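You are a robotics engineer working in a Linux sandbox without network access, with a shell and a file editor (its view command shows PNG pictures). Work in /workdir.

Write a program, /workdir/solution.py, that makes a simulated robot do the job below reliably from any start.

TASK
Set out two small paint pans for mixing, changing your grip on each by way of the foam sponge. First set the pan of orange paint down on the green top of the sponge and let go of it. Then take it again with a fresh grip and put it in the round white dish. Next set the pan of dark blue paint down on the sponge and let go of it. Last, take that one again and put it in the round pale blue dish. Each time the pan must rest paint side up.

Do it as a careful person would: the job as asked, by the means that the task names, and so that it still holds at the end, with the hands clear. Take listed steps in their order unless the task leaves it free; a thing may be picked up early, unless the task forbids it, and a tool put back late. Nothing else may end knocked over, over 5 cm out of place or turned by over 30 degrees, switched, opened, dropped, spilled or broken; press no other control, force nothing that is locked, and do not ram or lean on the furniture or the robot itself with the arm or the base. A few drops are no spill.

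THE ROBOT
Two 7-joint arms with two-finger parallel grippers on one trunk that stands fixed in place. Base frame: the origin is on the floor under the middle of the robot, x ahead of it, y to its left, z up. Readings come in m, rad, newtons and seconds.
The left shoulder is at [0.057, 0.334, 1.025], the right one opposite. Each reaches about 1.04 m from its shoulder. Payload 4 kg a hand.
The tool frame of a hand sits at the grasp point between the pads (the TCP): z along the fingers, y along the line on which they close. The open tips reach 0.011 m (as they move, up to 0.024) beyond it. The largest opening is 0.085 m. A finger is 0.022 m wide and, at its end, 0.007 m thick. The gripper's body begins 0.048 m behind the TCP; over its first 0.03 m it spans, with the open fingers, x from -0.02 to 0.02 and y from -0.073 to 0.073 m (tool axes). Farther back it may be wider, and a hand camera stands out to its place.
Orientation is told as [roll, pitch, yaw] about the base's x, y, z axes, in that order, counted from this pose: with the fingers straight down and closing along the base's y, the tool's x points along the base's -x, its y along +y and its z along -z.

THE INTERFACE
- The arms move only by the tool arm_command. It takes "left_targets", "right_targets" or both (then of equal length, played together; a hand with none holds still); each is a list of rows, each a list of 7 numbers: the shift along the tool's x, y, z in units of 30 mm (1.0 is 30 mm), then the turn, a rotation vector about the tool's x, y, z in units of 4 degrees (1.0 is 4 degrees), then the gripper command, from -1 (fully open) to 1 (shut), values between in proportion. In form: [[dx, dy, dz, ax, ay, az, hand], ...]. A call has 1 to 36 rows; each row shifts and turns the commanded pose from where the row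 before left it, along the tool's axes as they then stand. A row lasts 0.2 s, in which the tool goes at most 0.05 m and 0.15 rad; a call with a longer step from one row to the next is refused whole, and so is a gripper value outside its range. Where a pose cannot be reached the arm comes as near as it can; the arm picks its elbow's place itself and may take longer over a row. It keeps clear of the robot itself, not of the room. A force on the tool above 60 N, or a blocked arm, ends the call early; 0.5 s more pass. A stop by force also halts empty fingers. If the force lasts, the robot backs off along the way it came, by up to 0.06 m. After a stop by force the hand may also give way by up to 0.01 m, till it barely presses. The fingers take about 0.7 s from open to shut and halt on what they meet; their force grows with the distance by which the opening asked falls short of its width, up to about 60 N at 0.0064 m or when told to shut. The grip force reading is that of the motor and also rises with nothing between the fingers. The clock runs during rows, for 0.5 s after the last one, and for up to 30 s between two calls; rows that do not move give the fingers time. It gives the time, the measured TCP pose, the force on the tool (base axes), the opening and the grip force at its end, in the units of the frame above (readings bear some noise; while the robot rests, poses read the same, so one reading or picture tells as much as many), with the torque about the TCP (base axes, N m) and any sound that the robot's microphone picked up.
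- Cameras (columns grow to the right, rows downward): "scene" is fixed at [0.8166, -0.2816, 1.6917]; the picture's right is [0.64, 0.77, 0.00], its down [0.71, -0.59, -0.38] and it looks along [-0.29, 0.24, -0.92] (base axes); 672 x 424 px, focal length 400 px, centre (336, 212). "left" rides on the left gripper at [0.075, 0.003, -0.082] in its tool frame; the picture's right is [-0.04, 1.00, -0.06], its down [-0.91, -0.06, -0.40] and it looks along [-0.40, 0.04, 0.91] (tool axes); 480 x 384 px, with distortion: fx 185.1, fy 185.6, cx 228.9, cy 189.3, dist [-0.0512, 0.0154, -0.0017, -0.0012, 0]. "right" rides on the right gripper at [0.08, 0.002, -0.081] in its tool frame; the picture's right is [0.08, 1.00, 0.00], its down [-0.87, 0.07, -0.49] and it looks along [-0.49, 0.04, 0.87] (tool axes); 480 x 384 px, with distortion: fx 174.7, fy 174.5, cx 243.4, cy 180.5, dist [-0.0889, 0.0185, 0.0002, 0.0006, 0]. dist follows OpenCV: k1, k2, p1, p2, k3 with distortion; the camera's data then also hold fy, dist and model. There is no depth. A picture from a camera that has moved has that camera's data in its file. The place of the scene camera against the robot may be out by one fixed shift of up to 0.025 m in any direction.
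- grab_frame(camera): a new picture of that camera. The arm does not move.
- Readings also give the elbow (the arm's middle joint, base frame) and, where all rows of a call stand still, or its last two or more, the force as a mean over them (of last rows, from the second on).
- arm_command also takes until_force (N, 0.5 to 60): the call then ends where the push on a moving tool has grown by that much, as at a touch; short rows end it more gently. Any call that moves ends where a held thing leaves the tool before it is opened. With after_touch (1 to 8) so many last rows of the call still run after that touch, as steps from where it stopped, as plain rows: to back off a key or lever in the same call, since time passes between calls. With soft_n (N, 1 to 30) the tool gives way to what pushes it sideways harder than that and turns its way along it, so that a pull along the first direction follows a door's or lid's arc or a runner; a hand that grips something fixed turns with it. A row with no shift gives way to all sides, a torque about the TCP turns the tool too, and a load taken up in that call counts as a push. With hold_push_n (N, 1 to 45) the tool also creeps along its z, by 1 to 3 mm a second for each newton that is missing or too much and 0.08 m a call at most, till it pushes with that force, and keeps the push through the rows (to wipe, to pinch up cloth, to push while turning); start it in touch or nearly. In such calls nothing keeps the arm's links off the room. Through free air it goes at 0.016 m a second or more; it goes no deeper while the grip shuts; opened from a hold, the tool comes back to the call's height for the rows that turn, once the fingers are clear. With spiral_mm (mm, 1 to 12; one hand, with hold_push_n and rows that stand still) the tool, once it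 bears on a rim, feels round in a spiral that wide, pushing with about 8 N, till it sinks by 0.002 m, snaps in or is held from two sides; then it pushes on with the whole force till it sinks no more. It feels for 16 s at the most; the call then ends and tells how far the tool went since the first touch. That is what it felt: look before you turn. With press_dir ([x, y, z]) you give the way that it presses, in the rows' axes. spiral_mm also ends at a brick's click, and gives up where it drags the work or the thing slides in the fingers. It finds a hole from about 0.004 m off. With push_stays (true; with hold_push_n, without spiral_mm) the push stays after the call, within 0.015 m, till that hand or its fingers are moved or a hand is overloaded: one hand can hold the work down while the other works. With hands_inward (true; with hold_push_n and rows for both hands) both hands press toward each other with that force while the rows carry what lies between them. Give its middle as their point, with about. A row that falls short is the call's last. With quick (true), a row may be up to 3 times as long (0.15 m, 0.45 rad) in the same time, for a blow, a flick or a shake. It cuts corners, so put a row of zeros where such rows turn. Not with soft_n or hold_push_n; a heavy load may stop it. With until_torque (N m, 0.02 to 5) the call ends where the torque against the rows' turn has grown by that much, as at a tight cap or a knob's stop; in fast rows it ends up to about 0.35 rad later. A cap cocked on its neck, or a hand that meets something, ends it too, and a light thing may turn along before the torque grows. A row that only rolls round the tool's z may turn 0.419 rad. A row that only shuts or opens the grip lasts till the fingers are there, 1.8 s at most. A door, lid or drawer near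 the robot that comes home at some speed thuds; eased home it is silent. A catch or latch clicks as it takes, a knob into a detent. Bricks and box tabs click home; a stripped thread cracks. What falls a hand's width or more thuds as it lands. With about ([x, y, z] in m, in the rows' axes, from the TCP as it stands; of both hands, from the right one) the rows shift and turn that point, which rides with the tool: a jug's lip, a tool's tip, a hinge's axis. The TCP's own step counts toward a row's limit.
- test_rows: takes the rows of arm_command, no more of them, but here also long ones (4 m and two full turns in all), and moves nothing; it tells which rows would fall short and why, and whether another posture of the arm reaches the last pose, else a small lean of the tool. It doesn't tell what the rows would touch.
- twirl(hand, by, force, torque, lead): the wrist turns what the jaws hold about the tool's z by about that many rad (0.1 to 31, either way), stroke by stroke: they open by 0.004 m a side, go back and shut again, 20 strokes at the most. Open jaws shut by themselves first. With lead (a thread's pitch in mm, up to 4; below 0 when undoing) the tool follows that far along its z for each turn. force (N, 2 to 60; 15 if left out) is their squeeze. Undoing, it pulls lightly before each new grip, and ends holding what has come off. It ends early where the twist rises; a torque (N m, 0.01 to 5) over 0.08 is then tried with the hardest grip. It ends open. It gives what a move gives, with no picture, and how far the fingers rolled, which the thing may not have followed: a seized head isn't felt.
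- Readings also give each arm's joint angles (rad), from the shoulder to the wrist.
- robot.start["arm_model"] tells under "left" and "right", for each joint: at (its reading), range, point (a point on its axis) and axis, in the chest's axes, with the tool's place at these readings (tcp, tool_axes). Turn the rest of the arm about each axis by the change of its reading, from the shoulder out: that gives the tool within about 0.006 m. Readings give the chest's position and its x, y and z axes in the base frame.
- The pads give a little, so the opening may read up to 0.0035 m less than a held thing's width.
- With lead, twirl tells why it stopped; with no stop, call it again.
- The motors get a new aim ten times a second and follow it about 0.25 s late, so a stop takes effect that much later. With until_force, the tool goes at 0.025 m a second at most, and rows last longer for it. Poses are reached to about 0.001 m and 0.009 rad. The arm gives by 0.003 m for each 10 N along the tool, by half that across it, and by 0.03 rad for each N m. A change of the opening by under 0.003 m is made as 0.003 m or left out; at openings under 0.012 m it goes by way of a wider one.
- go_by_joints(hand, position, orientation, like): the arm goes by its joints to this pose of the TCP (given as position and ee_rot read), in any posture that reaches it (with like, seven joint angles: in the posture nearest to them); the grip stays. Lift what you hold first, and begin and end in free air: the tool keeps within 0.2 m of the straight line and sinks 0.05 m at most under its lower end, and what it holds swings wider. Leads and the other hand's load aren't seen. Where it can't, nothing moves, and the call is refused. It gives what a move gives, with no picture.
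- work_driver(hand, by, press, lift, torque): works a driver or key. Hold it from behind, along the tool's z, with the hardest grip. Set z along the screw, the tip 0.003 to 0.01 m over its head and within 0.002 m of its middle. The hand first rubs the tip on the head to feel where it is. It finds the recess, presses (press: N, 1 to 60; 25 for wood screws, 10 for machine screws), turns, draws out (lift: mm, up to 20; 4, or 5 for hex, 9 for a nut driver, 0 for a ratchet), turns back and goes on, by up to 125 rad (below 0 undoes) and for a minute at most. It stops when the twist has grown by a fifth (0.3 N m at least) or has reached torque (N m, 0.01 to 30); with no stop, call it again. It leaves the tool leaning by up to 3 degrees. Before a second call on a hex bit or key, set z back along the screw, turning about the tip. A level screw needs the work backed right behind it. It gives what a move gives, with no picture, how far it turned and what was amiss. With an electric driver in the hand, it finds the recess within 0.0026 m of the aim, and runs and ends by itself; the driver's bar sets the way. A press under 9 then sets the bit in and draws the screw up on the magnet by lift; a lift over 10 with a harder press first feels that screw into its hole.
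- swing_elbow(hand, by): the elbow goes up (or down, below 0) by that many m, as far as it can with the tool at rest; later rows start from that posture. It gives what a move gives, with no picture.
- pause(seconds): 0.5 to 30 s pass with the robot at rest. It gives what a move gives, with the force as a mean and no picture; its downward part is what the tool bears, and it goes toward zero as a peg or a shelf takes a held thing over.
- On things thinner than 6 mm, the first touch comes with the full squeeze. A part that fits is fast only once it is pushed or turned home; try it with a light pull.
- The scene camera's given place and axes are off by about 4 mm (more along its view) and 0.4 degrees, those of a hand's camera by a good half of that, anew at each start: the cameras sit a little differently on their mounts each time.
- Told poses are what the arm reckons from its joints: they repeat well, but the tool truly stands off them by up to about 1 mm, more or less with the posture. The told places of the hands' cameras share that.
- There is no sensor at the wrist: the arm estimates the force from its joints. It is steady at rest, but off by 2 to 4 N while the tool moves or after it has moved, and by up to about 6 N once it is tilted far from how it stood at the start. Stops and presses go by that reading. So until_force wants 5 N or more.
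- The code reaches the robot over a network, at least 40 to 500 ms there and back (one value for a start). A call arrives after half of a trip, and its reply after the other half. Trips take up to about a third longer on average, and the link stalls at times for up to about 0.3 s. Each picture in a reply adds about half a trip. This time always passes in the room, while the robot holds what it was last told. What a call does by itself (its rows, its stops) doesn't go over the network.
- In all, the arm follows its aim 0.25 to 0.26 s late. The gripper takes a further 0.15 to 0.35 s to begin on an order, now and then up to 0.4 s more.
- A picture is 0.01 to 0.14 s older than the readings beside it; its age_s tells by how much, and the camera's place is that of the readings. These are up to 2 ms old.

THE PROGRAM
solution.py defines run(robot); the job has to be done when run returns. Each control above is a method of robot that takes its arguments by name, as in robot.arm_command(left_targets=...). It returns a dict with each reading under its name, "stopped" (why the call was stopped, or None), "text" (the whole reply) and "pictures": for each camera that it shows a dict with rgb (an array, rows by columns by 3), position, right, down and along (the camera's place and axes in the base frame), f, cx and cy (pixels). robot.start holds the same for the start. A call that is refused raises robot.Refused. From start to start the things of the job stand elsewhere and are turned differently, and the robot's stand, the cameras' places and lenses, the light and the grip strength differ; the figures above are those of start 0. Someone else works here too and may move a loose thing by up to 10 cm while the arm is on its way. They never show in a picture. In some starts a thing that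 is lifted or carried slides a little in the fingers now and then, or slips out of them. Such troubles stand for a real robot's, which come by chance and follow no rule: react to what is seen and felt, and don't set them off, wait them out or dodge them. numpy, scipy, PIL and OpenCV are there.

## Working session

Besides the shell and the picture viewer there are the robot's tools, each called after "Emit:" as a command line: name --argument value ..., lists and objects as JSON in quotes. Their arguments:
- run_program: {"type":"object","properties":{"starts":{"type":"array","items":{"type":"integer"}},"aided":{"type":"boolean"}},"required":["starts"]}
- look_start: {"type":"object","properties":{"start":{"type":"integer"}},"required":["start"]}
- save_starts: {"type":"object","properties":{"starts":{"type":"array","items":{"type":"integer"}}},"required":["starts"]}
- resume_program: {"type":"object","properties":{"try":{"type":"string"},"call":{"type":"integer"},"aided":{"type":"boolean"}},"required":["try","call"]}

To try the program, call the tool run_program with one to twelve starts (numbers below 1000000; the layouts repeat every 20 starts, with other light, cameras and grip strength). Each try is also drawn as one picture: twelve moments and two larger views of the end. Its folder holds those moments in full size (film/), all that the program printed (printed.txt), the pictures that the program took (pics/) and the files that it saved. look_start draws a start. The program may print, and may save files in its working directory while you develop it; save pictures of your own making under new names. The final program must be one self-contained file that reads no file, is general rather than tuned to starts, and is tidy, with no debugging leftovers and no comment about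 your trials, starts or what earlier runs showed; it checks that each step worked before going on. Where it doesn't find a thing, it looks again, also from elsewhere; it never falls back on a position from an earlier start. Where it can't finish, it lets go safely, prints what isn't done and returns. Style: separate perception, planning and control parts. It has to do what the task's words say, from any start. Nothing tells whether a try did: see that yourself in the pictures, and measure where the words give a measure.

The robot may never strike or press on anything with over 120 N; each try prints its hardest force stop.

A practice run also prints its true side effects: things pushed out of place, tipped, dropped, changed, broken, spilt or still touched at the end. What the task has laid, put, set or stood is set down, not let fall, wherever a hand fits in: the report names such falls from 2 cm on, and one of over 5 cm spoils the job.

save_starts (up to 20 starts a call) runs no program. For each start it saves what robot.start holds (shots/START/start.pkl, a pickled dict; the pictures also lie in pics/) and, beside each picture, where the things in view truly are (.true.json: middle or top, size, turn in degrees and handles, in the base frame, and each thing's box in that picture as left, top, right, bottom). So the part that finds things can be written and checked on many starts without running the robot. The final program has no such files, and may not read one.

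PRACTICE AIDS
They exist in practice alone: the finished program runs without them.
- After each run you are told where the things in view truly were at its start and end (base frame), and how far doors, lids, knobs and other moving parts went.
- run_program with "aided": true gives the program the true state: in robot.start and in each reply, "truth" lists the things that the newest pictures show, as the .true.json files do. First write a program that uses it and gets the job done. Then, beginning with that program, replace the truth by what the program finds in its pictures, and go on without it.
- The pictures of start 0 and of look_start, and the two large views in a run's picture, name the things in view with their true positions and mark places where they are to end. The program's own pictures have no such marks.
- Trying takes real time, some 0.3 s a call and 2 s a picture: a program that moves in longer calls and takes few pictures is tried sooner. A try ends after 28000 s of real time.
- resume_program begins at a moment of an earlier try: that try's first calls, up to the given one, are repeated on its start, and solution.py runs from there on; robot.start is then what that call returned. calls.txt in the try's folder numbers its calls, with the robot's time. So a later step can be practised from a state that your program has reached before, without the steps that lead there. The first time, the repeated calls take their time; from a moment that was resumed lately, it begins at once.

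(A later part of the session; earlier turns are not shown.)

Emit:
run_program --starts '[22,23,24,26,27,28]' --aided true

```text
start 22: the program ran to its end; ended at 244 s after 176 calls; force stops 0; side effects: pan ultramarine tipped; picture: runs/009_start22/film.png
truly, at the start (base frame, m): gamboge pan middle [0.61, 0.201, 0.713], turned 161.0 degrees; sponge middle [0.606, 0.109, 0.724]; mixing dish middle [0.733, -0.009, 0.719], turned 107.0 degrees; ultramarine pan middle [0.666, 0.367, 0.713], turned 106.0 degrees; mixing dish middle [0.733, -0.148, 0.719], turned -164.0 degrees; brush pot middle [0.76, -0.304, 0.755], turned 78.0 degrees; kitchen roll middle [0.815, 0.376, 0.809], turned -131.0 degrees; measuring jug middle [0.686, 0.595, 0.775], turned -94.0 degrees; permanent rose pan middle [0.765, 0.237, 0.713], turned -72.0 degrees; paint drawer middle [0.774, -0.199, 0.622], slid to 0.0 (shut 0.0, open 0.311); brush drawer middle [0.729, 0.422, 0.622], slid to 0.0 (shut 0.0, open 0.311)
truly, at the end (base frame, m): gamboge pan middle [0.734, -0.007, 0.717], turned 105.0 degrees; sponge middle [0.606, 0.109, 0.724]; mixing dish middle [0.733, -0.009, 0.719], turned 107.0 degrees; ultramarine pan middle [0.667, 0.28, 0.713], turned 1.0 degrees; mixing dish middle [0.733, -0.148, 0.719], turned -164.0 degrees; brush pot middle [0.76, -0.304, 0.755], turned 78.0 degrees; measuring jug middle [0.686, 0.595, 0.775], turned -94.0 degrees; kitchen roll middle [0.832, 0.399, 0.809], turned -125.0 degrees
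truly, parts that move: paint drawer slides from 0 (shut) to 311 (open) mm: 0 at the start, 0 to 0 on the way, 0 at the end; brush drawer slides from 0 (shut) to 311 (open) mm: 0 at the start, 0 to 0 on the way, 0 at the end; round paintbrush bristles turns from 0 (shut) to 55 (open) degrees: 0 at the start, 0 to 0 on the way, 0 at the end; paint tin lid turns from 0 (shut) to 180 (open) degrees: -0 at the start, -0 to -0 on the way, -0 at the end; black paintbrush bristles turns from 0 (shut) to 55 (open) degrees: 0 at the start, 0 to 0 on the way, 0 at the end; small paintbrush bristles turns from 0 (shut) to 55 (open) degrees: 0 at the start, 0 to 0 on the way, 0 at the end
FAULT: drop -19 mm off sponge
Bringing the orange pan to the sponge: the orange pan has slipped out
FAULT: ghost sponge 59 mm at 366
Bringing the orange pan to the sponge: the sponge is not where it was seen
FAULT: ghost sponge 99 mm at 38
FAULT: drop -9 mm off sponge
Bringing the orange pan to the sponge: the orange pan has slipped out
FAULT: ghost sponge 30 mm at 292
FAULT: drop -29 mm off sponge
Bringing the orange pan to the sponge: the orange pan has slipped out
FAULT: drop -16 mm off sponge
Bringing the orange pan to the sponge: the orange pan has slipped out
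Bringing the blue pan to the sponge: stopped in row 7 (left hand): the held thing left the tool; the commanded pose is now the measured one
Bringing the blue pan to the sponge: the blue pan is not where it was seen
Bringing the blue pan to the sponge: the blue pan is not where it was seen
Stopped: not found: blue pan
Not done: setting the blue pan down on the sponge
Not done: setting the blue pan down on the blue dish

start 23: the program ran to its end; ended at 129 s after 91 calls; force stops 0; side effects: pan ultramarine tipped; picture: runs/009_start23/film.png
truly, at the start (base frame, m): gamboge pan middle [0.718, 0.257, 0.813], turned -59.0 degrees; sponge middle [0.661, 0.095, 0.825]; mixing dish middle [0.777, -0.043, 0.82], turned -160.0 degrees; ultramarine pan middle [0.755, 0.36, 0.813], turned 3.0 degrees; mixing dish middle [0.69, -0.244, 0.82], turned -38.0 degrees; permanent rose pan middle [0.816, 0.196, 0.813], turned -2.0 degrees
truly, at the end (base frame, m): gamboge pan middle [0.776, -0.042, 0.817], turned -60.0 degrees; sponge middle [0.661, 0.095, 0.825]; mixing dish middle [0.777, -0.043, 0.82], turned -160.0 degrees; ultramarine pan middle [0.704, 0.329, 0.813], turned -131.0 degrees; mixing dish middle [0.69, -0.244, 0.82], turned -38.0 degrees; brush pot middle [0.81, -0.379, 0.865], turned -140.0 degrees
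truly, parts that move: round paintbrush bristles turns from 0 (shut) to 55 (open) degrees: 0 at the start, 0 to 0 on the way, 0 at the end; paint tin lid turns from 0 (shut) to 180 (open) degrees: -0 at the start, -0 to -0 on the way, -0 at the end; brush drawer slides from 0 (shut) to 353 (open) mm: 0 at the start, 0 to 0 on the way, 0 at the end
FAULT: ghost white dish 21 mm at 259
FAULT: drop -22 mm off sponge
Bringing the orange pan to the white dish: the orange pan has slipped out
FAULT: ghost white dish 42 mm at 241
FAULT: ghost sponge 38 mm at 400
Bringing the blue pan to the sponge: stopped in row 6 (left hand): the held thing left the tool; the commanded pose is now the measured one
Stopped: not found: blue pan
Not done: setting the blue pan down on the sponge
Not done: setting the blue pan down on the blue dish

start 24: the program ran to its end; ended at 95 s after 66 calls; force stops 0; side effects: pan gamboge tipped; picture: runs/009_start24/film.png
truly, at the start (base frame, m): gamboge pan middle [0.62, 0.11, 0.811], turned 75.0 degrees; sponge middle [0.664, -0.048, 0.824]; mixing dish middle [0.639, -0.258, 0.819], turned -73.0 degrees; ultramarine pan middle [0.747, 0.242, 0.811], turned -136.0 degrees; mixing dish middle [0.699, -0.469, 0.819], turned -21.0 degrees; permanent rose pan middle [0.811, 0.105, 0.811], turned -14.0 degrees
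truly, at the end (base frame, m): gamboge pan middle [0.656, 0.036, 0.817], turned -164.0 degrees; sponge middle [0.664, -0.048, 0.824]; mixing dish middle [0.639, -0.258, 0.819], turned -73.0 degrees; ultramarine pan middle [0.747, 0.242, 0.811], turned -136.0 degrees; mixing dish middle [0.699, -0.469, 0.819], turned -21.0 degrees; measuring jug middle [0.774, 0.486, 0.885], turned 146.0 degrees; brush pot middle [0.638, -0.701, 0.862], turned -163.0 degrees; small paintbrush middle [0.914, -0.281, 0.81], turned -9.0 degrees; mixing palette middle [0.941, -0.47, 0.815], turned -91.0 degrees; black paintbrush middle [0.91, -0.261, 0.811], turned -6.0 degrees
truly, parts that move: round paintbrush bristles turns from 0 (shut) to 55 (open) degrees: 0 at the start, 0 to 0 on the way, 0 at the end; paint drawer slides from 0 (shut) to 355 (open) mm: 0 at the start, 0 to 0 on the way, 0 at the end; paint tin lid turns from 0 (shut) to 180 (open) degrees: -0 at the start, -0 to -0 on the way, -0 at the end
FAULT: ghost sponge 45 mm at 374
Bringing the orange pan to the sponge: the sponge is out of reach with this grip
FAULT: ghost sponge 40 mm at 276
Bringing the orange pan to the sponge: the sponge is out of reach with this grip
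FAULT: ghost sponge 37 mm at 66
FAULT: drop 3 mm off sponge
Bringing the orange pan to the sponge: the orange pan has slipped out
Stopped: not found: orange pan
Not done: setting the orange pan down on the sponge
Not done: setting the orange pan down on the white dish
Not done: setting the blue pan down on the sponge
Not done: setting the blue pan down on the blue dish

start 26: the program ran to its end; ended at 232 s after 175 calls; force stops 0; side effects: none; picture: runs/009_start26/film.png
truly, at the start (base frame, m): gamboge pan middle [0.584, 0.136, 0.726], turned -167.0 degrees; sponge middle [0.61, 0.009, 0.738]; mixing dish middle [0.71, -0.127, 0.733], turned 157.0 degrees; ultramarine pan middle [0.755, 0.192, 0.726], turned 179.0 degrees; mixing dish middle [0.632, -0.424, 0.733], turned -144.0 degrees; measuring jug middle [0.671, 0.428, 0.797], turned 27.0 degrees; paint drawer middle [0.734, -0.293, 0.634], slid to 0.0 (shut 0.0, open 0.317); small paintbrush middle [0.892, -0.228, 0.725], turned -9.0 degrees; black paintbrush middle [0.891, -0.18, 0.726], turned -6.0 degrees; permanent rose pan middle [0.783, 0.14, 0.726], turned -93.0 degrees; mixing palette middle [0.895, -0.374, 0.729], turned -91.0 degrees
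truly, at the end (base frame, m): gamboge pan middle [0.711, -0.126, 0.73], turned 120.0 degrees; sponge middle [0.61, 0.009, 0.738]; mixing dish middle [0.71, -0.127, 0.733], turned 157.0 degrees; ultramarine pan middle [0.634, -0.424, 0.73], turned 105.0 degrees; mixing dish middle [0.632, -0.424, 0.733], turned -144.0 degrees; measuring jug middle [0.671, 0.428, 0.797], turned 27.0 degrees
truly, parts that move: paint drawer slides from 0 (shut) to 317 (open) mm: 0 at the start, 0 to 0 on the way, 0 at the end; brush drawer slides from 0 (shut) to 317 (open) mm: 0 at the start, 0 to 0 on the way, 0 at the end; round paintbrush bristles turns from 0 (shut) to 55 (open) degrees: 0 at the start, 0 to 0 on the way, 0 at the end; black paintbrush bristles turns from 0 (shut) to 55 (open) degrees: 0 at the start, 0 to 0 on the way, 0 at the end; small paintbrush bristles turns from 0 (shut) to 55 (open) degrees: 0 at the start, 0 to 0 on the way, 0 at the end; paint tin lid turns from 0 (shut) to 180 (open) degrees: -0 at the start, -0 to -0 on the way, -0 at the end; mister button slides from 0 (shut) to 5 (open) mm: -0 at the start, -0 to -0 on the way, -0 at the end
FAULT: ghost sponge 67 mm at 277
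Bringing the orange pan to the sponge: the sponge is not where it was seen
FAULT: ghost sponge 46 mm at 376
FAULT: drop -29 mm off sponge
Bringing the orange pan to the sponge: the orange pan has slipped out
FAULT: ghost sponge 28 mm at 313
FAULT: drop -19 mm off sponge
Bringing the orange pan to the sponge: the orange pan has slipped out
FAULT: drop -27 mm off sponge
Bringing the orange pan to the sponge: the orange pan has slipped out
FAULT: drop -30 mm off sponge
Bringing the orange pan to the sponge: the orange pan has slipped out

start 27: the program ran to its end; ended at 85 s after 73 calls; force stops 0; side effects: pan gamboge tipped; pan gamboge was dropped, not set down; picture: runs/009_start27/film.png
truly, at the start (base frame, m): gamboge pan middle [0.629, 0.195, 0.711], turned 154.0 degrees; sponge middle [0.696, 0.189, 0.722]; mixing dish middle [0.653, 0.023, 0.718], turned -60.0 degrees; ultramarine pan middle [0.696, 0.368, 0.711], turned 65.0 degrees; mixing dish middle [0.69, -0.14, 0.718], turned 40.0 degrees; kitchen roll middle [0.695, 0.525, 0.811], turned 119.0 degrees; permanent rose pan middle [0.767, 0.242, 0.711], turned -88.0 degrees; brush drawer middle [0.741, 0.446, 0.621], slid to 0.0 (shut 0.0, open 0.31); paint drawer middle [0.808, -0.17, 0.621], slid to 0.0 (shut 0.0, open 0.31)
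truly, at the end (base frame, m): sponge middle [0.697, 0.189, 0.722]; mixing dish middle [0.653, 0.023, 0.718], turned -60.0 degrees; ultramarine pan middle [0.696, 0.368, 0.711], turned 65.0 degrees; mixing dish middle [0.69, -0.14, 0.718], turned 40.0 degrees; kitchen roll middle [0.695, 0.525, 0.811], turned 119.0 degrees; permanent rose pan middle [0.767, 0.242, 0.711], turned -88.0 degrees; paint tin lid middle [0.852, 0.592, 0.725], turned to -0.0 degrees (shut 0.0, open 180.0); test paper middle [0.898, 0.449, 0.707], its own corners [[0.821, 0.484, 0.707], [0.836, 0.391, 0.707], [0.975, 0.414, 0.707], [0.96, 0.507, 0.707]], 100% lying open; paint tin middle [0.852, 0.591, 0.714], turned -103.0 degrees
truly, parts that move: brush drawer slides from 0 (shut) to 310 (open) mm: 0 at the start, 0 to 0 on the way, 0 at the end; paint drawer slides from 0 (shut) to 310 (open) mm: 0 at the start, 0 to 0 on the way, 0 at the end; round paintbrush bristles turns from 0 (shut) to 55 (open) degrees: 0 at the start, 0 to 0 on the way, 0 at the end; paint tin lid turns from 0 (shut) to 180 (open) degrees: -0 at the start, -0 to -0 on the way, -0 at the end; black paintbrush bristles turns from 0 (shut) to 55 (open) degrees: 0 at the start, 0 to 0 on the way, 0 at the end; mister button slides from 0 (shut) to 5 (open) mm: -0 at the start, -0 to -0 on the way, -0 at the end
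Bringing the orange pan to the sponge: the orange pan is not where it was seen
Bringing the orange pan to the sponge: the orange pan is not where it was seen
Bringing the orange pan to the sponge: the orange pan is not where it was seen
FAULT: ghost sponge 28 mm at 237
FAULT: drop -17 mm off sponge
Bringing the orange pan to the sponge: the orange pan has slipped out
Bringing the orange pan to the sponge: the orange pan is not where it was seen
Stopped: not found: orange pan
Not done: setting the orange pan down on the sponge
Not done: setting the orange pan down on the white dish
Not done: setting the blue pan down on the sponge
Not done: setting the blue pan down on the blue dish

start 28: the program ran to its end; ended at 125 s after 86 calls; force stops 0; side effects: pan gamboge tipped; picture: runs/009_start28/film.png
truly, at the start (base frame, m): gamboge pan middle [0.7, 0.218, 0.799], turned 147.0 degrees; sponge middle [0.687, 0.017, 0.812]; mixing dish middle [0.732, -0.13, 0.807], turned 180.0 degrees; ultramarine pan middle [0.758, 0.367, 0.799], turned 28.0 degrees; mixing dish middle [0.734, -0.391, 0.807], turned 104.0 degrees
truly, at the end (base frame, m): gamboge pan middle [0.749, 0.043, 0.805], turned -150.0 degrees; sponge middle [0.687, 0.017, 0.812]; mixing dish middle [0.732, -0.13, 0.807], turned 180.0 degrees; ultramarine pan middle [0.758, 0.367, 0.799], turned 28.0 degrees; mixing dish middle [0.734, -0.391, 0.807], turned 104.0 degrees; measuring jug middle [0.724, -0.609, 0.866], turned 117.0 degrees; brush pot middle [0.81, 0.559, 0.853], turned 33.0 degrees
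truly, parts that move: round paintbrush bristles turns from 0 (shut) to 55 (open) degrees: 0 at the start, 0 to 0 on the way, 0 at the end; paint tin lid turns from 0 (shut) to 180 (open) degrees: -0 at the start, -0 to -0 on the way, -0 at the end; paint drawer slides from 0 (shut) to 347 (open) mm: 0 at the start, 0 to 0 on the way, 0 at the end
FAULT: ghost sponge 34 mm at 181
FAULT: drop 8 mm off sponge
Bringing the orange pan to the sponge: the orange pan has slipped out
FAULT: ghost sponge 83 mm at 351
Bringing the orange pan to the sponge: the sponge is out of reach with this grip
FAULT: ghost sponge 44 mm at 46
FAULT: drop -21 mm off sponge
Bringing the orange pan to the sponge: the orange pan has slipped out
Bringing the orange pan to the sponge: the orange pan is not where it was seen
Stopped: not found: orange pan
Not done: setting the orange pan down on the sponge
Not done: setting the orange pan down on the white dish
Not done: setting the blue pan down on the sponge
Not done: setting the blue pan down on the blue dish
```

```bash
cd /workdir && ls && wc -l parts/* && cat parts/a_head.py parts/b_perception.py
```

```text
aided1.py
build.sh
common.py
dev.py
devfault.py
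devfoot.py
dump.py
explore0.py
kin.py
parts
pics
runs
shots
solution.py
start0
stats.py
summ.py
t1.py
t2.py
t3.py
t4.py
t5.py
t6.py
t7.py
t8.py
  134 parts/a_head.py
  506 parts/b_perception.py
  185 parts/c_planning.py
  128 parts/d_control.py
  222 parts/e_job.py
 1175 total
"""Sets two paint pans into their dishes, changing the grip on each by way of the sponge.

The parts, in order: geometry, perception, planning, control, and the job that ties them together.
Lengths are in m, angles in rad, places in the robot's base frame.
"""
from copy import copy
from dataclasses import dataclass, replace
from functools import lru_cache
from itertools import combinations, product

import cv2
import numpy as np
from scipy import ndimage
from scipy.spatial.transform import Rotation

STEPS = (("orange pan", "white dish"), ("blue pan", "blue dish"))
DISHES = ("white dish", "blue dish")
SUPPORTS = ("sponge",) + DISHES
HANDS = ("left", "right")

WORK_AREA = (0.42, 0.98, -0.70, 0.70)  # x from, x to, y from, y to: what the arms can reach
TALLEST = 0.26                         # height over the table above which the air counts as free

# Usual sizes of the things. Each is measured anew; these only guide the search.
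PAN_SIZE = (0.030, 0.019, 0.0093)
PAN_RIM = 0.0013
SPONGE_SIZE = (0.091, 0.061, 0.032)
SPONGE_GREEN_LAYER = 0.005
DISH_SIZE = (0.089, 0.089, 0.023)
DISH_FLOOR = 0.0045

MAX_OPENING = 0.085
FINGER_HALF_WIDTH = 0.011
TIP = 0.024                            # how far the tips reach beyond the TCP while they hold a pan


class Hitch(Exception):
    """A step has not worked out, and may be tried again."""


class Failure(Exception):
    """The job cannot be finished."""


# ----------------------------------------------------------------------------------------------
# Geometry
#
# A hand's pose is (x, y, z, heading, lean). x, y and z give the point between the pads that is
# level with their lowest edge. The heading is the direction in which the hand's camera stands
# out. The lean tips the fingers toward that side about the closing line, which so stays level.
# ----------------------------------------------------------------------------------------------

def wrap(angle, period=2 * np.pi):
    return (angle + period / 2) % period - period / 2


def direction(angle):
    return np.stack([np.cos(angle), np.sin(angle), np.zeros_like(angle)], -1)


def tool_frame(pose):
    """The TCP and the tool's axes (as columns) for a pose or an array of poses."""
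    pose = np.asarray(pose, float)
    ahead, up, lean = direction(pose[..., 3]), np.array([0.0, 0.0, 1.0]), pose[..., 4:]
    x = np.cos(lean) * ahead + np.sin(lean) * up
    z = np.sin(lean) * ahead - np.cos(lean) * up
    edge = FINGER_HALF_WIDTH * np.sign(lean)
    tcp = pose[..., :3] - TIP * z + edge * x - edge * (1 - np.abs(lean) / (np.pi / 4)) * ahead
    return tcp, np.stack([x, np.cross(z, x), z], -1)


def tip_reach(opening):
    """How far the tips reach beyond the TCP: the fingers swing on links as they open."""
    return np.sqrt(0.0575 ** 2 - (opening / 2 - 0.0055) ** 2) - 0.0333


def raised(pose, height):
    """The pose, moved straight up."""
    pose = np.array(pose, float)
    pose[..., 2] += height
    return pose


def drawn_back(pose, height):
    """The pose, moved back along the fingers till it is higher by so much."""
    pose = raised(pose, height)
    pose[..., :3] -= height * np.tan(pose[..., 4:]) * direction(pose[..., 3])
    return pose


@dataclass(frozen=True)
class Face:
    """The level top of a thing: a rectangle whose length lies along yaw, or a circle."""
    x: float
    y: float
    z: float
    yaw: float
    length: float
    width: float
    circle: bool = False

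    @property
    def xy(self):
        return np.array([self.x, self.y])

    def gap(self, other):
        return float(np.linalg.norm(self.xy - other.xy))

    def area(self, margin):
        return self.x - margin, self.x + margin, self.y - margin, self.y + margin

    def outside(self, points):
        """How far points lie outside the outline, seen from above; below 0 inside it."""
        dx, dy = points[..., 0] - self.x, points[..., 1] - self.y
        if self.circle:
            return np.hypot(dx, dy) - self.length / 2
        along = np.abs(dx * np.cos(self.yaw) + dy * np.sin(self.yaw)) - self.length / 2
        across = np.abs(dy * np.cos(self.yaw) - dx * np.sin(self.yaw)) - self.width / 2
        return np.maximum(along, across)

    def outline(self):
        """Points on the outline, away from any corner, and their outward normals."""
        middle = np.array([self.x, self.y, self.z])
        if self.circle:
            normals = direction(np.linspace(0, 2 * np.pi, 40, endpoint=False))
            return middle + normals * self.length / 2, normals
        side = np.repeat(np.arange(4), 8)
        out = np.where(side % 2, self.width, self.length)[:, None] / 2
        span = np.where(side % 2, self.length, self.width) * np.tile(np.linspace(-0.33, 0.33, 8), 4)
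        normals = direction(self.yaw + side * np.pi / 2)
        tangents = direction(self.yaw + (side + 1) * np.pi / 2)
        return middle + out * normals + span[:, None] * tangents, normals


# ----------------------------------------------------------------------------------------------
# Perception
# ----------------------------------------------------------------------------------------------

# For each paint: its hue, the tolerance of that (degrees), and the channel in which it is dark.
PAINTS = {"orange pan": (35, 18, 2), "blue pan": (242, 24, 1), "rose pan": (343, 24, 1)}
OUTLINE = ("x", "y", "yaw", "length", "width")
STRAY = 0.13  # how far from its last place a thing is looked for before the whole table is
CELL = 0.01   # the grid of the height map


class View:
    """A picture with its camera. The parts hidden by the camera's own hand are masked out."""

    def __init__(self, picture, hand=None):
        self.rgb = np.asarray(picture["rgb"], np.float32)
        self.origin = np.array(picture["position"], float)
        self.axes = np.array([picture["right"], picture["down"], picture["along"]], float)
        self.focal = np.array([picture["f"], picture.get("fy", picture["f"])])
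        self.centre = np.array([picture["cx"], picture["cy"]])
        self.distortion = picture.get("dist", np.zeros(5))
        self.mask = np.ones(self.rgb.shape[:2], np.uint8)
        if hand is not None:
            self._mask_hand(*hand)

    def _mask_hand(self, tcp, axes, opening, holding):
        tip, half = tip_reach(opening), opening / 2
        boxes = [((-0.02, 0.02), (-0.075, 0.075), (-0.07, tip - 0.06))]
        for side in (-1, 1):
            for wide, thick, back in ((0.012, 0.010, -0.001), (0.014, 0.016, 0.018),
                                      (0.02, 0.036, 0.036)):
                boxes.append(((-wide, wide), (side * (half - 0.002), side * (half + thick)),
                              (tip - 0.065, tip - back)))
        if holding:
            boxes.append(((-0.022, 0.018), (-half, half), (tip - 0.015, tip + 0.004)))
        for box in boxes:
            corners = self.project(tcp + np.array(list(product(*box))) @ axes.T)
            cv2.fillConvexPoly(self.mask, cv2.convexHull(np.round(corners).astype(np.int32)), 0)

    def shifted(self, shift):
        view = copy(self)
        view.origin = self.origin + shift
        return view

    def project(self, points):
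        local = (points - self.origin) @ self.axes.T
        depth = np.maximum(local[..., 2], 1e-3)
        x, y = local[..., 0] / depth, local[..., 1] / depth
        k1, k2, p1, p2, k3 = self.distortion
        r2 = np.minimum(x * x + y * y, 5.0)
        xy, xx, yy = np.clip([x * y, x * x, y * y], -5.0, 5.0)
        radial = 1 + r2 * (k1 + r2 * (k2 + r2 * k3))
        bent = np.stack([x * radial + 2 * p1 * xy + p2 * (r2 + 2 * xx),
                         y * radial + 2 * p2 * xy + p1 * (r2 + 2 * yy)], -1)
        return np.clip(bent * self.focal + self.centre, -9000, 9000)

    def sample(self, points, image=None):
        """The image's values at a two-dimensional array of points, and which of them are seen."""
        pixels = self.project(points).astype(np.float32)
        values = cv2.remap(self.rgb if image is None else image, pixels, None, cv2.INTER_LINEAR,
                           borderMode=cv2.BORDER_REPLICATE)
        return values, cv2.remap(self.mask, pixels, None, cv2.INTER_NEAREST) > 0

    def pixel_size(self, face):
        return np.linalg.norm(self.origin - [face.x, face.y, face.z]) / self.focal[0]


def level_grid(area, z, step):
    x, y = np.meshgrid(np.arange(area[0], area[1], step), np.arange(area[2], area[3], step),
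                       indexing="ij")
    return np.stack([x, y, np.full_like(x, z)], -1)


def paleness(rgb):
    return (rgb.min(-1) + 5) / (rgb.max(-1) + 5)


def greenness(rgb):
    return np.maximum(rgb[..., 1] - np.maximum(rgb[..., 0], rgb[..., 2]), 0) / (rgb[..., 1] + 10)


def woodness(rgb):
    return (rgb[..., 0] - rgb[..., 2]) / (rgb.max(-1) + 10)


def peaks(score, least, spacing, most):
    """The cells of the highest local maxima of a score map."""
    cells = np.argwhere((score >= ndimage.maximum_filter(score, spacing)) & (score > least))
    return sorted(map(tuple, cells), key=lambda cell: -score[cell])[:most]


def pattern(view, grid):
    """The fine light and dark pattern that a view shows on a level grid; 0 where it is unseen."""
    rgb, seen = view.sample(grid)
    light = np.log(rgb.mean(-1) + 15)
    fine = cv2.GaussianBlur(light, (0, 0), 1) - cv2.GaussianBlur(light, (0, 0), 3)
    return (np.tanh(fine / 0.08) * ndimage.minimum_filter(seen, 5)).astype(np.float32)


def find_camera_shift(view, others, table):
    """The shift of a camera that makes its picture of the table agree with those of the others."""
    step, margin = 0.003, 14
    inner = sum(pattern(other, level_grid(WORK_AREA, table, step)) for other in others)
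    inner = inner[margin:-margin, margin:-margin]
    best, shift = -np.inf, np.zeros(3)
    for dz in np.arange(-0.036, 0.037, 0.006):
        seen = pattern(view, level_grid(WORK_AREA, table - dz, step))
        _, score, _, (column, row) = cv2.minMaxLoc(cv2.matchTemplate(seen, inner, cv2.TM_CCORR))
        if score > best:
            best, shift = score, np.array([(margin - row) * step, (margin - column) * step, dz])
    return shift


def find_front_edge(views, table):
    """The table's edge toward the robot, as (x at y = 0, slope)."""
    xs, ys = np.arange(0.38, 0.72, 0.004), np.arange(-0.5, 0.6, 0.01)
    best, edge = -np.inf, None
    for slope in np.arange(-0.25, 0.25, 0.008):
        grid = np.stack(np.broadcast_arrays(xs[:, None] + slope * ys, ys, table), -1)
        rise = 0
        for view in views:
            rgb, seen = view.sample(grid)
            wood = woodness(rgb)
            rise = rise + (np.clip(wood[3:] - wood[:-3], -0.2, 0.2) * seen[3:] * seen[:-3]).sum(1)
        if rise.max() > best:
            best, edge = rise.max(), (xs[rise.argmax()] + 0.006, slope)
    return edge


def find_heights(views, table):
    """For each cell of the work area, the least height at which some view sees through to wood."""
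    masks = []
    for view in views:
        wood = woodness(cv2.GaussianBlur(view.rgb, (0, 0), 1.0))
        values, seen = view.sample(level_grid(WORK_AREA, table, CELL), wood)
        usual = np.percentile(values[seen], 80) if seen.any() else 1.0
        masks.append(ndimage.minimum_filter(wood > 0.78 * max(usual, 0.65), 3).astype(np.float32))
    heights = np.full(level_grid(WORK_AREA, table, CELL).shape[:2], TALLEST)
    for height in np.arange(0, TALLEST, CELL)[::-1]:
        grid = level_grid(WORK_AREA, table + height, CELL)
        for view, mask in zip(views, masks):
            wood, seen = view.sample(grid, mask)
            heights[(wood > 0.5) & seen] = height
    return heights


def find_edges(view, image, face, reach):
    """Near each point of a face's outline: where the image falls most steeply going outward.

    Returns those places, which of them are in view, and which are in view and clear edges.
    """
    points, normals = face.outline()
    pixel = view.pixel_size(face)
    offsets = np.arange(-round(4 * reach / pixel) - 4, round(4 * reach / pixel) + 5) * pixel / 4
    values, seen = view.sample(points[:, None] + offsets[:, None] * normals[:, None], image)
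    fall = -ndimage.gaussian_filter1d(values, 2.0, axis=1, order=1, mode="nearest")
    best = np.argmax(fall * (1 - 0.5 * (offsets / offsets[-1]) ** 2), axis=1)
    sizes, seen = fall[np.arange(len(best)), best], seen.all(1)
    clear = seen & (sizes > 0.15 * np.percentile(sizes[seen], 75)) if seen.any() else seen
    return points + offsets[best, None] * normals, seen, clear


def robust_step(misses, start):
    """Values near start that bring most of the misses (pixels) to 0, and the misses that remain."""
    first = misses(start)
    slopes = np.array([(misses(start + step) - first) / 1e-4 for step in 1e-4 * np.eye(len(start))])
    weighted = slopes
    for scale in (3.0, 2.0, 1.4, 1.0, 0.7, 0.7, 0.7, 0.7):
        change = -np.linalg.solve(weighted @ slopes.T + 25 * np.eye(len(start)), weighted @ first)
        rest = first + change @ slopes
        weighted = slopes / (1 + (rest / scale) ** 2)
    return start + change, rest


def fit_face(views, feature, face, free, reach, skirt=0.0):
    """Fits the named fields of a face to the edges that the feature has in the views.

    The skirt is the height of a wall of the face's own colour, which shows on its near sides.
    Returns the face, the share of its seen outline that lies on an edge, and the share seen.
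    """
    images = [feature(view.rgb).astype(np.float32) for view in views]
    origins = np.array([[view.origin] for view in views])
    pixels = np.array([[view.pixel_size(face)] for view in views])
    for span in (reach, reach * 0.6, reach * 0.4):
        edges, seen, clear = map(np.array, zip(*[find_edges(view, image, face, span)
                                                 for view, image in zip(views, images)]))
        if clear.sum() < 10:
            return face, 0.0, 0.0
        rays = (edges - origins) / (edges - origins)[..., 2:]
        drops = skirt * ((rays * face.outline()[1]).sum(-1) > 0)
        start = np.array([getattr(face, name) for name in free])

        def misses(values):
            trial = replace(face, **dict(zip(free, values)))
            points, normals = trial.outline()
            hits = origins + rays * (trial.z - drops - origins[..., 2])[..., None]
            return (((hits - points) * normals).sum(-1) / pixels)[clear]

        values, rest = robust_step(misses, start)
        face = replace(face, **dict(zip(free, values.tolist())))
    close = np.abs(rest) < np.maximum(0.8, 0.0012 / pixels * clear)[clear]
    return face, float(close.sum() / seen.sum()), float(seen.mean(1).max())


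@lru_cache
def pan_stencils(step, size):
    """For twelve yaws: the weights that average a pan's paint and each of its four rims."""
    dx, dy = np.mgrid[-size:size + 1, -size:size + 1] * step
    length, width = PAN_SIZE[0] / 2, PAN_SIZE[1] / 2

    def patch(*bands):
        cover = np.prod([np.clip((half - np.abs(u)) / step + 0.5, 0, 1) for u, half in bands], 0)
        return cover / cover.sum()

    stencils = []
    for yaw in np.arange(12) * np.pi / 12:
        along, across = dx * np.cos(yaw) + dy * np.sin(yaw), dy * np.cos(yaw) - dx * np.sin(yaw)
        sides = [(sign * along - length, across, width) for sign in (-1, 1)]
        sides += [(sign * across - width, along, length) for sign in (-1, 1)]
        stencils.append([patch((along, length - 0.005), (across, width - 0.0045))]
                        + [patch((u + 0.0005, 0.0013), (v, span - 0.002)) for u, v, span in sides])
    return np.array(stencils, np.float32)


def match_pan(white, cell, step):
    """The best match near a cell of a dark rectangle in a light rim: contrast, shift and yaw."""
    size, play = 13, 4
    patch = cv2.getRectSubPix(white, (2 * (size + play) + 1,) * 2, (float(cell[1]), float(cell[0])))
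    windows = np.lib.stride_tricks.sliding_window_view(patch, (2 * size + 1,) * 2)
    means = np.tensordot(pan_stencils(step, size), windows, ((2, 3), (2, 3)))
    rims = (means[:, 1:] - means[:, :1]) / (means[:, 1:] + 25)
    contrast = (rims.min(1) + rims.mean(1)) / 2 * (rims.min(1) > 0)
    turn, row, column = np.unravel_index(contrast.argmax(), contrast.shape)
    return float(contrast.max()), np.array([row - play, column - play, 0]) * step, turn * np.pi / 12


def has_rim(view, pan, channel):
    """Whether a strong colour shows inside a pan's outline, and a white rim on all four sides."""
    points, normals = pan.outline()
    paint = np.median(view.sample((points + 2 * points.mean(0))[None] / 3)[0][0], 0)
    offsets = np.linspace(-0.0025, 0.0015, 9)[:, None]
    across = view.sample(points[:, None] + offsets * normals[:, None])[0]
    rim = across[np.arange(len(points)), across[..., channel].argmax(1)]
    sides = np.median(rim.reshape(4, -1, 3), 1)
    paler = paleness(sides).min() - paleness(paint)
    return (paleness(paint) < 0.55 and paler > min(0.22, 0.00035 / view.pixel_size(pan))
            and sides.max(1).min() > 0.55 * paint.max())


def spot_pans(view, name, area, z, on_white=False):
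    """The places in a view that look like the named pan, paint side up, as (score, face).

    Unless the pan is expected on white, a pale ground lowers the score: paint on paper or on a
    palette looks much like a pan from afar.
    """
    step = 0.0015
    hue, tolerance, channel = PAINTS[name]
    grid = level_grid(area, z, step)
    rgb, seen = view.sample(grid)
    hsv = cv2.cvtColor(cv2.GaussianBlur(rgb / 255, (0, 0), 1.5), cv2.COLOR_RGB2HSV)
    coloured = (np.abs(wrap(hsv[..., 0] - hue, 360)) < tolerance) & (hsv[..., 1] > 0.22) & seen
    white = np.ascontiguousarray(rgb[..., channel])
    filled = cv2.morphologyEx(white, cv2.MORPH_CLOSE,
                              cv2.getStructuringElement(cv2.MORPH_ELLIPSE, (17, 17)))
    enclosed = cv2.GaussianBlur((filled - white) / (filled + 25) * coloured, (0, 0), 3)
    found = []
    for cell in peaks(enclosed * coloured, 0.08, 9, 80):
        contrast, shift, yaw = match_pan(white, cell, step)
        if contrast < 0.2:
            continue
        paint = Face(*(grid[cell] + shift), yaw, *(np.array(PAN_SIZE[:2]) - 2 * PAN_RIM))
        paint, on_edge, share = fit_face([view], lambda image: -image[..., channel], paint,
                                         OUTLINE, 0.004)
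        pan = replace(paint, length=paint.length + 2 * PAN_RIM, width=paint.width + 2 * PAN_RIM)
        if (on_edge > 0.8 and share > 0.6 and fits(pan, PAN_SIZE, 0.3)
                and pan.length > 1.2 * pan.width and has_rim(view, pan, channel)):
            near = level_grid(pan.area(0.04), z, 0.002)
            ground = view.sample(near)[0][np.abs(pan.outside(near) - 0.014) < 0.007]
            plain = 1 if on_white else np.mean(paleness(ground) < 0.75)
            found.append((contrast * on_edge * (0.25 + 0.75 * plain ** 3), pan))
    return [(score, pan) for score, pan in found
            if not any(other > score and pan.gap(rival) < 0.01 for other, rival in found)]


def fits(face, size, tolerance):
    return max(abs(face.length / size[0] - 1), abs(face.width / size[1] - 1)) < tolerance


def spot_sponges(view, area, z):
    """The green patches of the sponge's size in a view, as (score, face)."""
    step = 0.002
    rgb, seen = view.sample(level_grid(area, z, step))
    green = (greenness(cv2.GaussianBlur(rgb, (0, 0), 1)) > 0.1) & seen
    labels, count = ndimage.label(ndimage.binary_opening(green, iterations=2))
    found = []
    for label in range(1, count + 1):
        cells = np.argwhere(ndimage.binary_fill_holes(labels == label))
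        (row, column), (a, b), degrees = cv2.minAreaRect(cells.astype(np.float32))
        face = Face(area[0] + row * step, area[2] + column * step, z,
                    np.radians(degrees + 90 * (b > a)), max(a, b) * step, min(a, b) * step)
        if fits(face, SPONGE_SIZE, 0.3) and len(cells) > 0.7 * a * b:
            found.append((len(cells) / (a * b), face))
    return found


def triangulate(sightings):
    """Where the lines from the views to their faces meet, and by how much they miss that point."""
    across = []
    for view, face in sightings:
        ray = np.array([face.x, face.y, face.z]) - view.origin
        across.append((np.eye(3) - np.outer(ray, ray) / (ray @ ray), view.origin))
    point = np.linalg.lstsq(sum(m for m, _ in across), sum(m @ o for m, o in across), rcond=None)[0]
    return point, max(np.linalg.norm(m @ (point - o)) for m, o in across)


def find_sponge(views, z):
    """The sponge's top where two views agree on it, given its rough height; else None."""
    spotted = [[(view, face) for _, face in spot_sponges(view, WORK_AREA, z)] for view in views]
    best, sponge = 0.02, None
    for first, second in combinations(spotted, 2):
        for sightings in product(first, second):
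            (x, y, top), miss = triangulate(sightings)
            scales = [(view.origin[2] - top) / (view.origin[2] - z) for view, _ in sightings]
            a, b = [Face(x, y, top, face.yaw, face.length * scale, face.width * scale)
                    for (_, face), scale in zip(sightings, scales)]
            miss += 0.02 * abs(wrap(a.yaw - b.yaw, np.pi)) + 0.5 * abs(a.length - b.length)
            if miss < best and fits(a, SPONGE_SIZE, 0.22) and fits(b, SPONGE_SIZE, 0.22):
                best, sponge = miss, a
    return sponge


def sponge_height(sponge):
    return sponge.length * SPONGE_SIZE[2] / SPONGE_SIZE[0]


def dish_feature(rgb):
    return np.sqrt(rgb[..., 2] + 10)


def spot_dishes(view, area, z):
    """The pale discs of a dish's size in a view, as (score, face)."""
    step = 0.002
    grid = level_grid(area, z, step)
    rgb, seen = view.sample(grid)
    light = cv2.GaussianBlur(dish_feature(rgb), (0, 0), 1.0)
    slopes = np.gradient(light)
    weight = ndimage.minimum_filter(seen, 5) / (np.hypot(*slopes) + 0.3)
    offsets = np.mgrid[-30:31, -30:31] * step
    distance = np.hypot(*offsets) + 1e-9
    diameters, scores = DISH_SIZE[0] * np.linspace(0.85, 1.15, 7), []
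    for diameter in diameters:
        ring = np.exp(-((distance - diameter / 2) / step) ** 2)
        scores.append(sum(cv2.filter2D((slope * weight).astype(np.float32), -1,
                                       -offset / distance * ring / ring.sum())
                          for slope, offset in zip(slopes, offsets)))
    best, found = np.max(scores, 0), []
    for cell in peaks(best, 0.25, 21, 5):
        diameter = diameters[np.argmax([score[cell] for score in scores])]
        face = Face(*grid[cell], 0.0, diameter, diameter, True)
        face, on_edge, share = fit_face([view], dish_feature, face, ("x", "y", "length"), 0.005)
        inside = rgb[(face.outside(grid) < -0.004) & seen]
        if on_edge > 0.7 and share > 0.4 and fits(face, DISH_SIZE, 0.17) and len(inside):
            bright = inside.max(-1) > 0.55 * np.percentile(inside.max(-1), 90)
            if np.mean(bright & (paleness(inside) > 0.5)) > 0.75:
                found.append((on_edge * share, face))
    return found


def blueness(view, dish):
    """How blue a dish looks in a view; nan where nothing pale shows at its place."""
    grid = level_grid(dish.area(0.05), dish.z, 0.002)
    rgb, seen = view.sample(grid)
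    inside = dish.outside(grid) < -0.004
    pale = inside & seen & (paleness(rgb) > 0.5) & (rgb.max(-1) > 70)
    if pale.sum() < 0.6 * inside.sum():
        return np.nan
    return float(np.median(np.log(rgb[pale, 2] / rgb[pale, 0])))


def find_dishes(views, z):
    """The two dishes by name, where several views agree on them; else nothing."""
    spotted = agree([find for view in views for find in spot_dishes(view, WORK_AREA, z)], 0.03)
    dishes = [face for score, face in spotted[:2] if score > 1.1]
    if len(dishes) < 2:
        return {}
    bluer = np.nansum([blueness(view, dishes[1]) - blueness(view, dishes[0]) for view in views])
    return dict(zip(DISHES, dishes if bluer > 0 else dishes[::-1])) if abs(bluer) > 0.04 else {}


def agree(found, distance):
    """Merges the finds of several views that lie together. Gives (score, face), the best first."""
    groups = []
    for score, face in sorted(found, key=lambda find: -find[0]):
        group = next((group for group in groups if group[1].gap(face) < distance), None)
        if group is None:
            groups.append([score, face])
        else:
            group[0] += score
    return sorted(map(tuple, groups), key=lambda group: -group[0])




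class Layout:
    """What has been found so far: the table, the things of the job, and how high others stand."""

    def __init__(self, table):
        self.table = table
        self.edge = None
        self.scene_shift = np.zeros(3)
        self.things = {}
        self.heights = None
        self.disproved = []

    def set_table(self, height):
        self.things = {name: replace(face, z=face.z + height - self.table)
                       for name, face in self.things.items()}
        self.table = height

    def support(self, xy):
        """The name of what lies under a place."""
        return next((name for name in SUPPORTS
                     if name in self.things and self.things[name].outside(xy) < 0), "table")

    def level(self, support):
        """The height at which a pan rests on a support."""
        if support == "sponge":
            return self.things[support].z
        return self.table + DISH_FLOOR * (support != "table")

    def survey(self, hand_views, scene_views, earlier_views=()):
        """Searches the whole work area. Returns the names of the things found."""
        sponge = find_sponge(hand_views, self.table + SPONGE_SIZE[2])
        if self.edge is None:
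            if sponge is None:
                return set()
            sponge = fit_face(hand_views, greenness, sponge, ("z",) + OUTLINE, 0.008,
                              SPONGE_GREEN_LAYER)[0]
            self.table = sponge.z - sponge_height(sponge)
            self.scene_shift = find_camera_shift(scene_views[0], hand_views, self.table)
        views = hand_views + [view.shifted(self.scene_shift) for view in scene_views]
        self.edge = self.edge or find_front_edge(views, self.table)
        self.heights = find_heights(views + list(earlier_views), self.table)
        found = find_dishes(views, self.table + DISH_SIZE[2])
        if sponge is not None:
            found["sponge"] = replace(sponge, z=self.table + sponge_height(sponge))
        self.things.update(found)
        for name in PAINTS:
            spotted = [(score * 0.3 ** sum(pan.gap(place) < 0.02 for other, place in self.disproved
                                           if other == name), pan)
                       for view in views for score, pan in self._spot_pans(view, name, WORK_AREA)]
            score, pan = max(spotted, key=lambda find: find[0], default=(0, None))
            if score > 0.1:
                found[name] = self.things[name] = pan
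        return set(found)

    def track(self, view, name):
        """Looks for a thing at and around its last place. Returns whether it was seen."""
        if name not in self.things:
            return False
        if name in PAINTS:
            face = self._track_pan(view, name)
        else:
            face = self._track_sponge(view) if name == "sponge" else self._track_dish(view, name)
        self.things[name] = face or self.things[name]
        return face is not None

    def _spot_pans(self, view, name, area):
        found = []
        for support in ["table"] + [other for other in SUPPORTS if other in self.things]:
            region = area if support == "table" else self.things[support].area(0.06)
            spotted = spot_pans(view, name, region, self.level(support) + PAN_SIZE[2],
                                on_white=support in DISHES)
            found += [(score + 0.2 * (support != "table"), pan) for score, pan in spotted
                      if self.support(pan.xy) == support]
        return found

    def _track_pan(self, view, name):
        last = self.things[name]
        spotted = [(score + 0.3 * (pan.gap(last) < 0.02), pan)
                   for score, pan in self._spot_pans(view, name, last.area(STRAY + 0.02))]
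        score, pan = max(spotted, key=lambda find: find[0], default=(0, None))
        return pan if score > 0.3 else None

    def _track_sponge(self, view):
        last = self.things["sponge"]
        spotted = [face for _, face in spot_sponges(view, last.area(STRAY + 0.06), last.z)]
        for guess in sorted(spotted, key=last.gap) + [last]:
            guess = replace(last, x=guess.x, y=guess.y, yaw=guess.yaw)
            guess = fit_face([view], greenness, guess, OUTLINE[:3], 0.012, SPONGE_GREEN_LAYER)[0]
            face, on_edge, share = fit_face([view], greenness, guess, OUTLINE, 0.006,
                                            SPONGE_GREEN_LAYER)
            grid = level_grid(face.area(0.06), face.z, 0.003)
            rgb, seen = view.sample(grid)
            inside = rgb[seen & (face.outside(grid) < -0.003)]
            if (on_edge > 0.6 and share > 0.35 and fits(face, (last.length, last.width), 0.15)
                    and np.mean(greenness(inside) > 0.1) > 0.5):
                return face if share > 0.9 else guess
        return None

    def _track_dish(self, view, name):
        last = self.things[name]
        other = self.things[DISHES[name == DISHES[0]]]
        spotted = [face for _, face in spot_dishes(view, last.area(STRAY + 0.06), last.z)
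                   if face.gap(last) < STRAY and face.gap(other) > 0.05]
        return min(spotted, key=last.gap, default=None)
```

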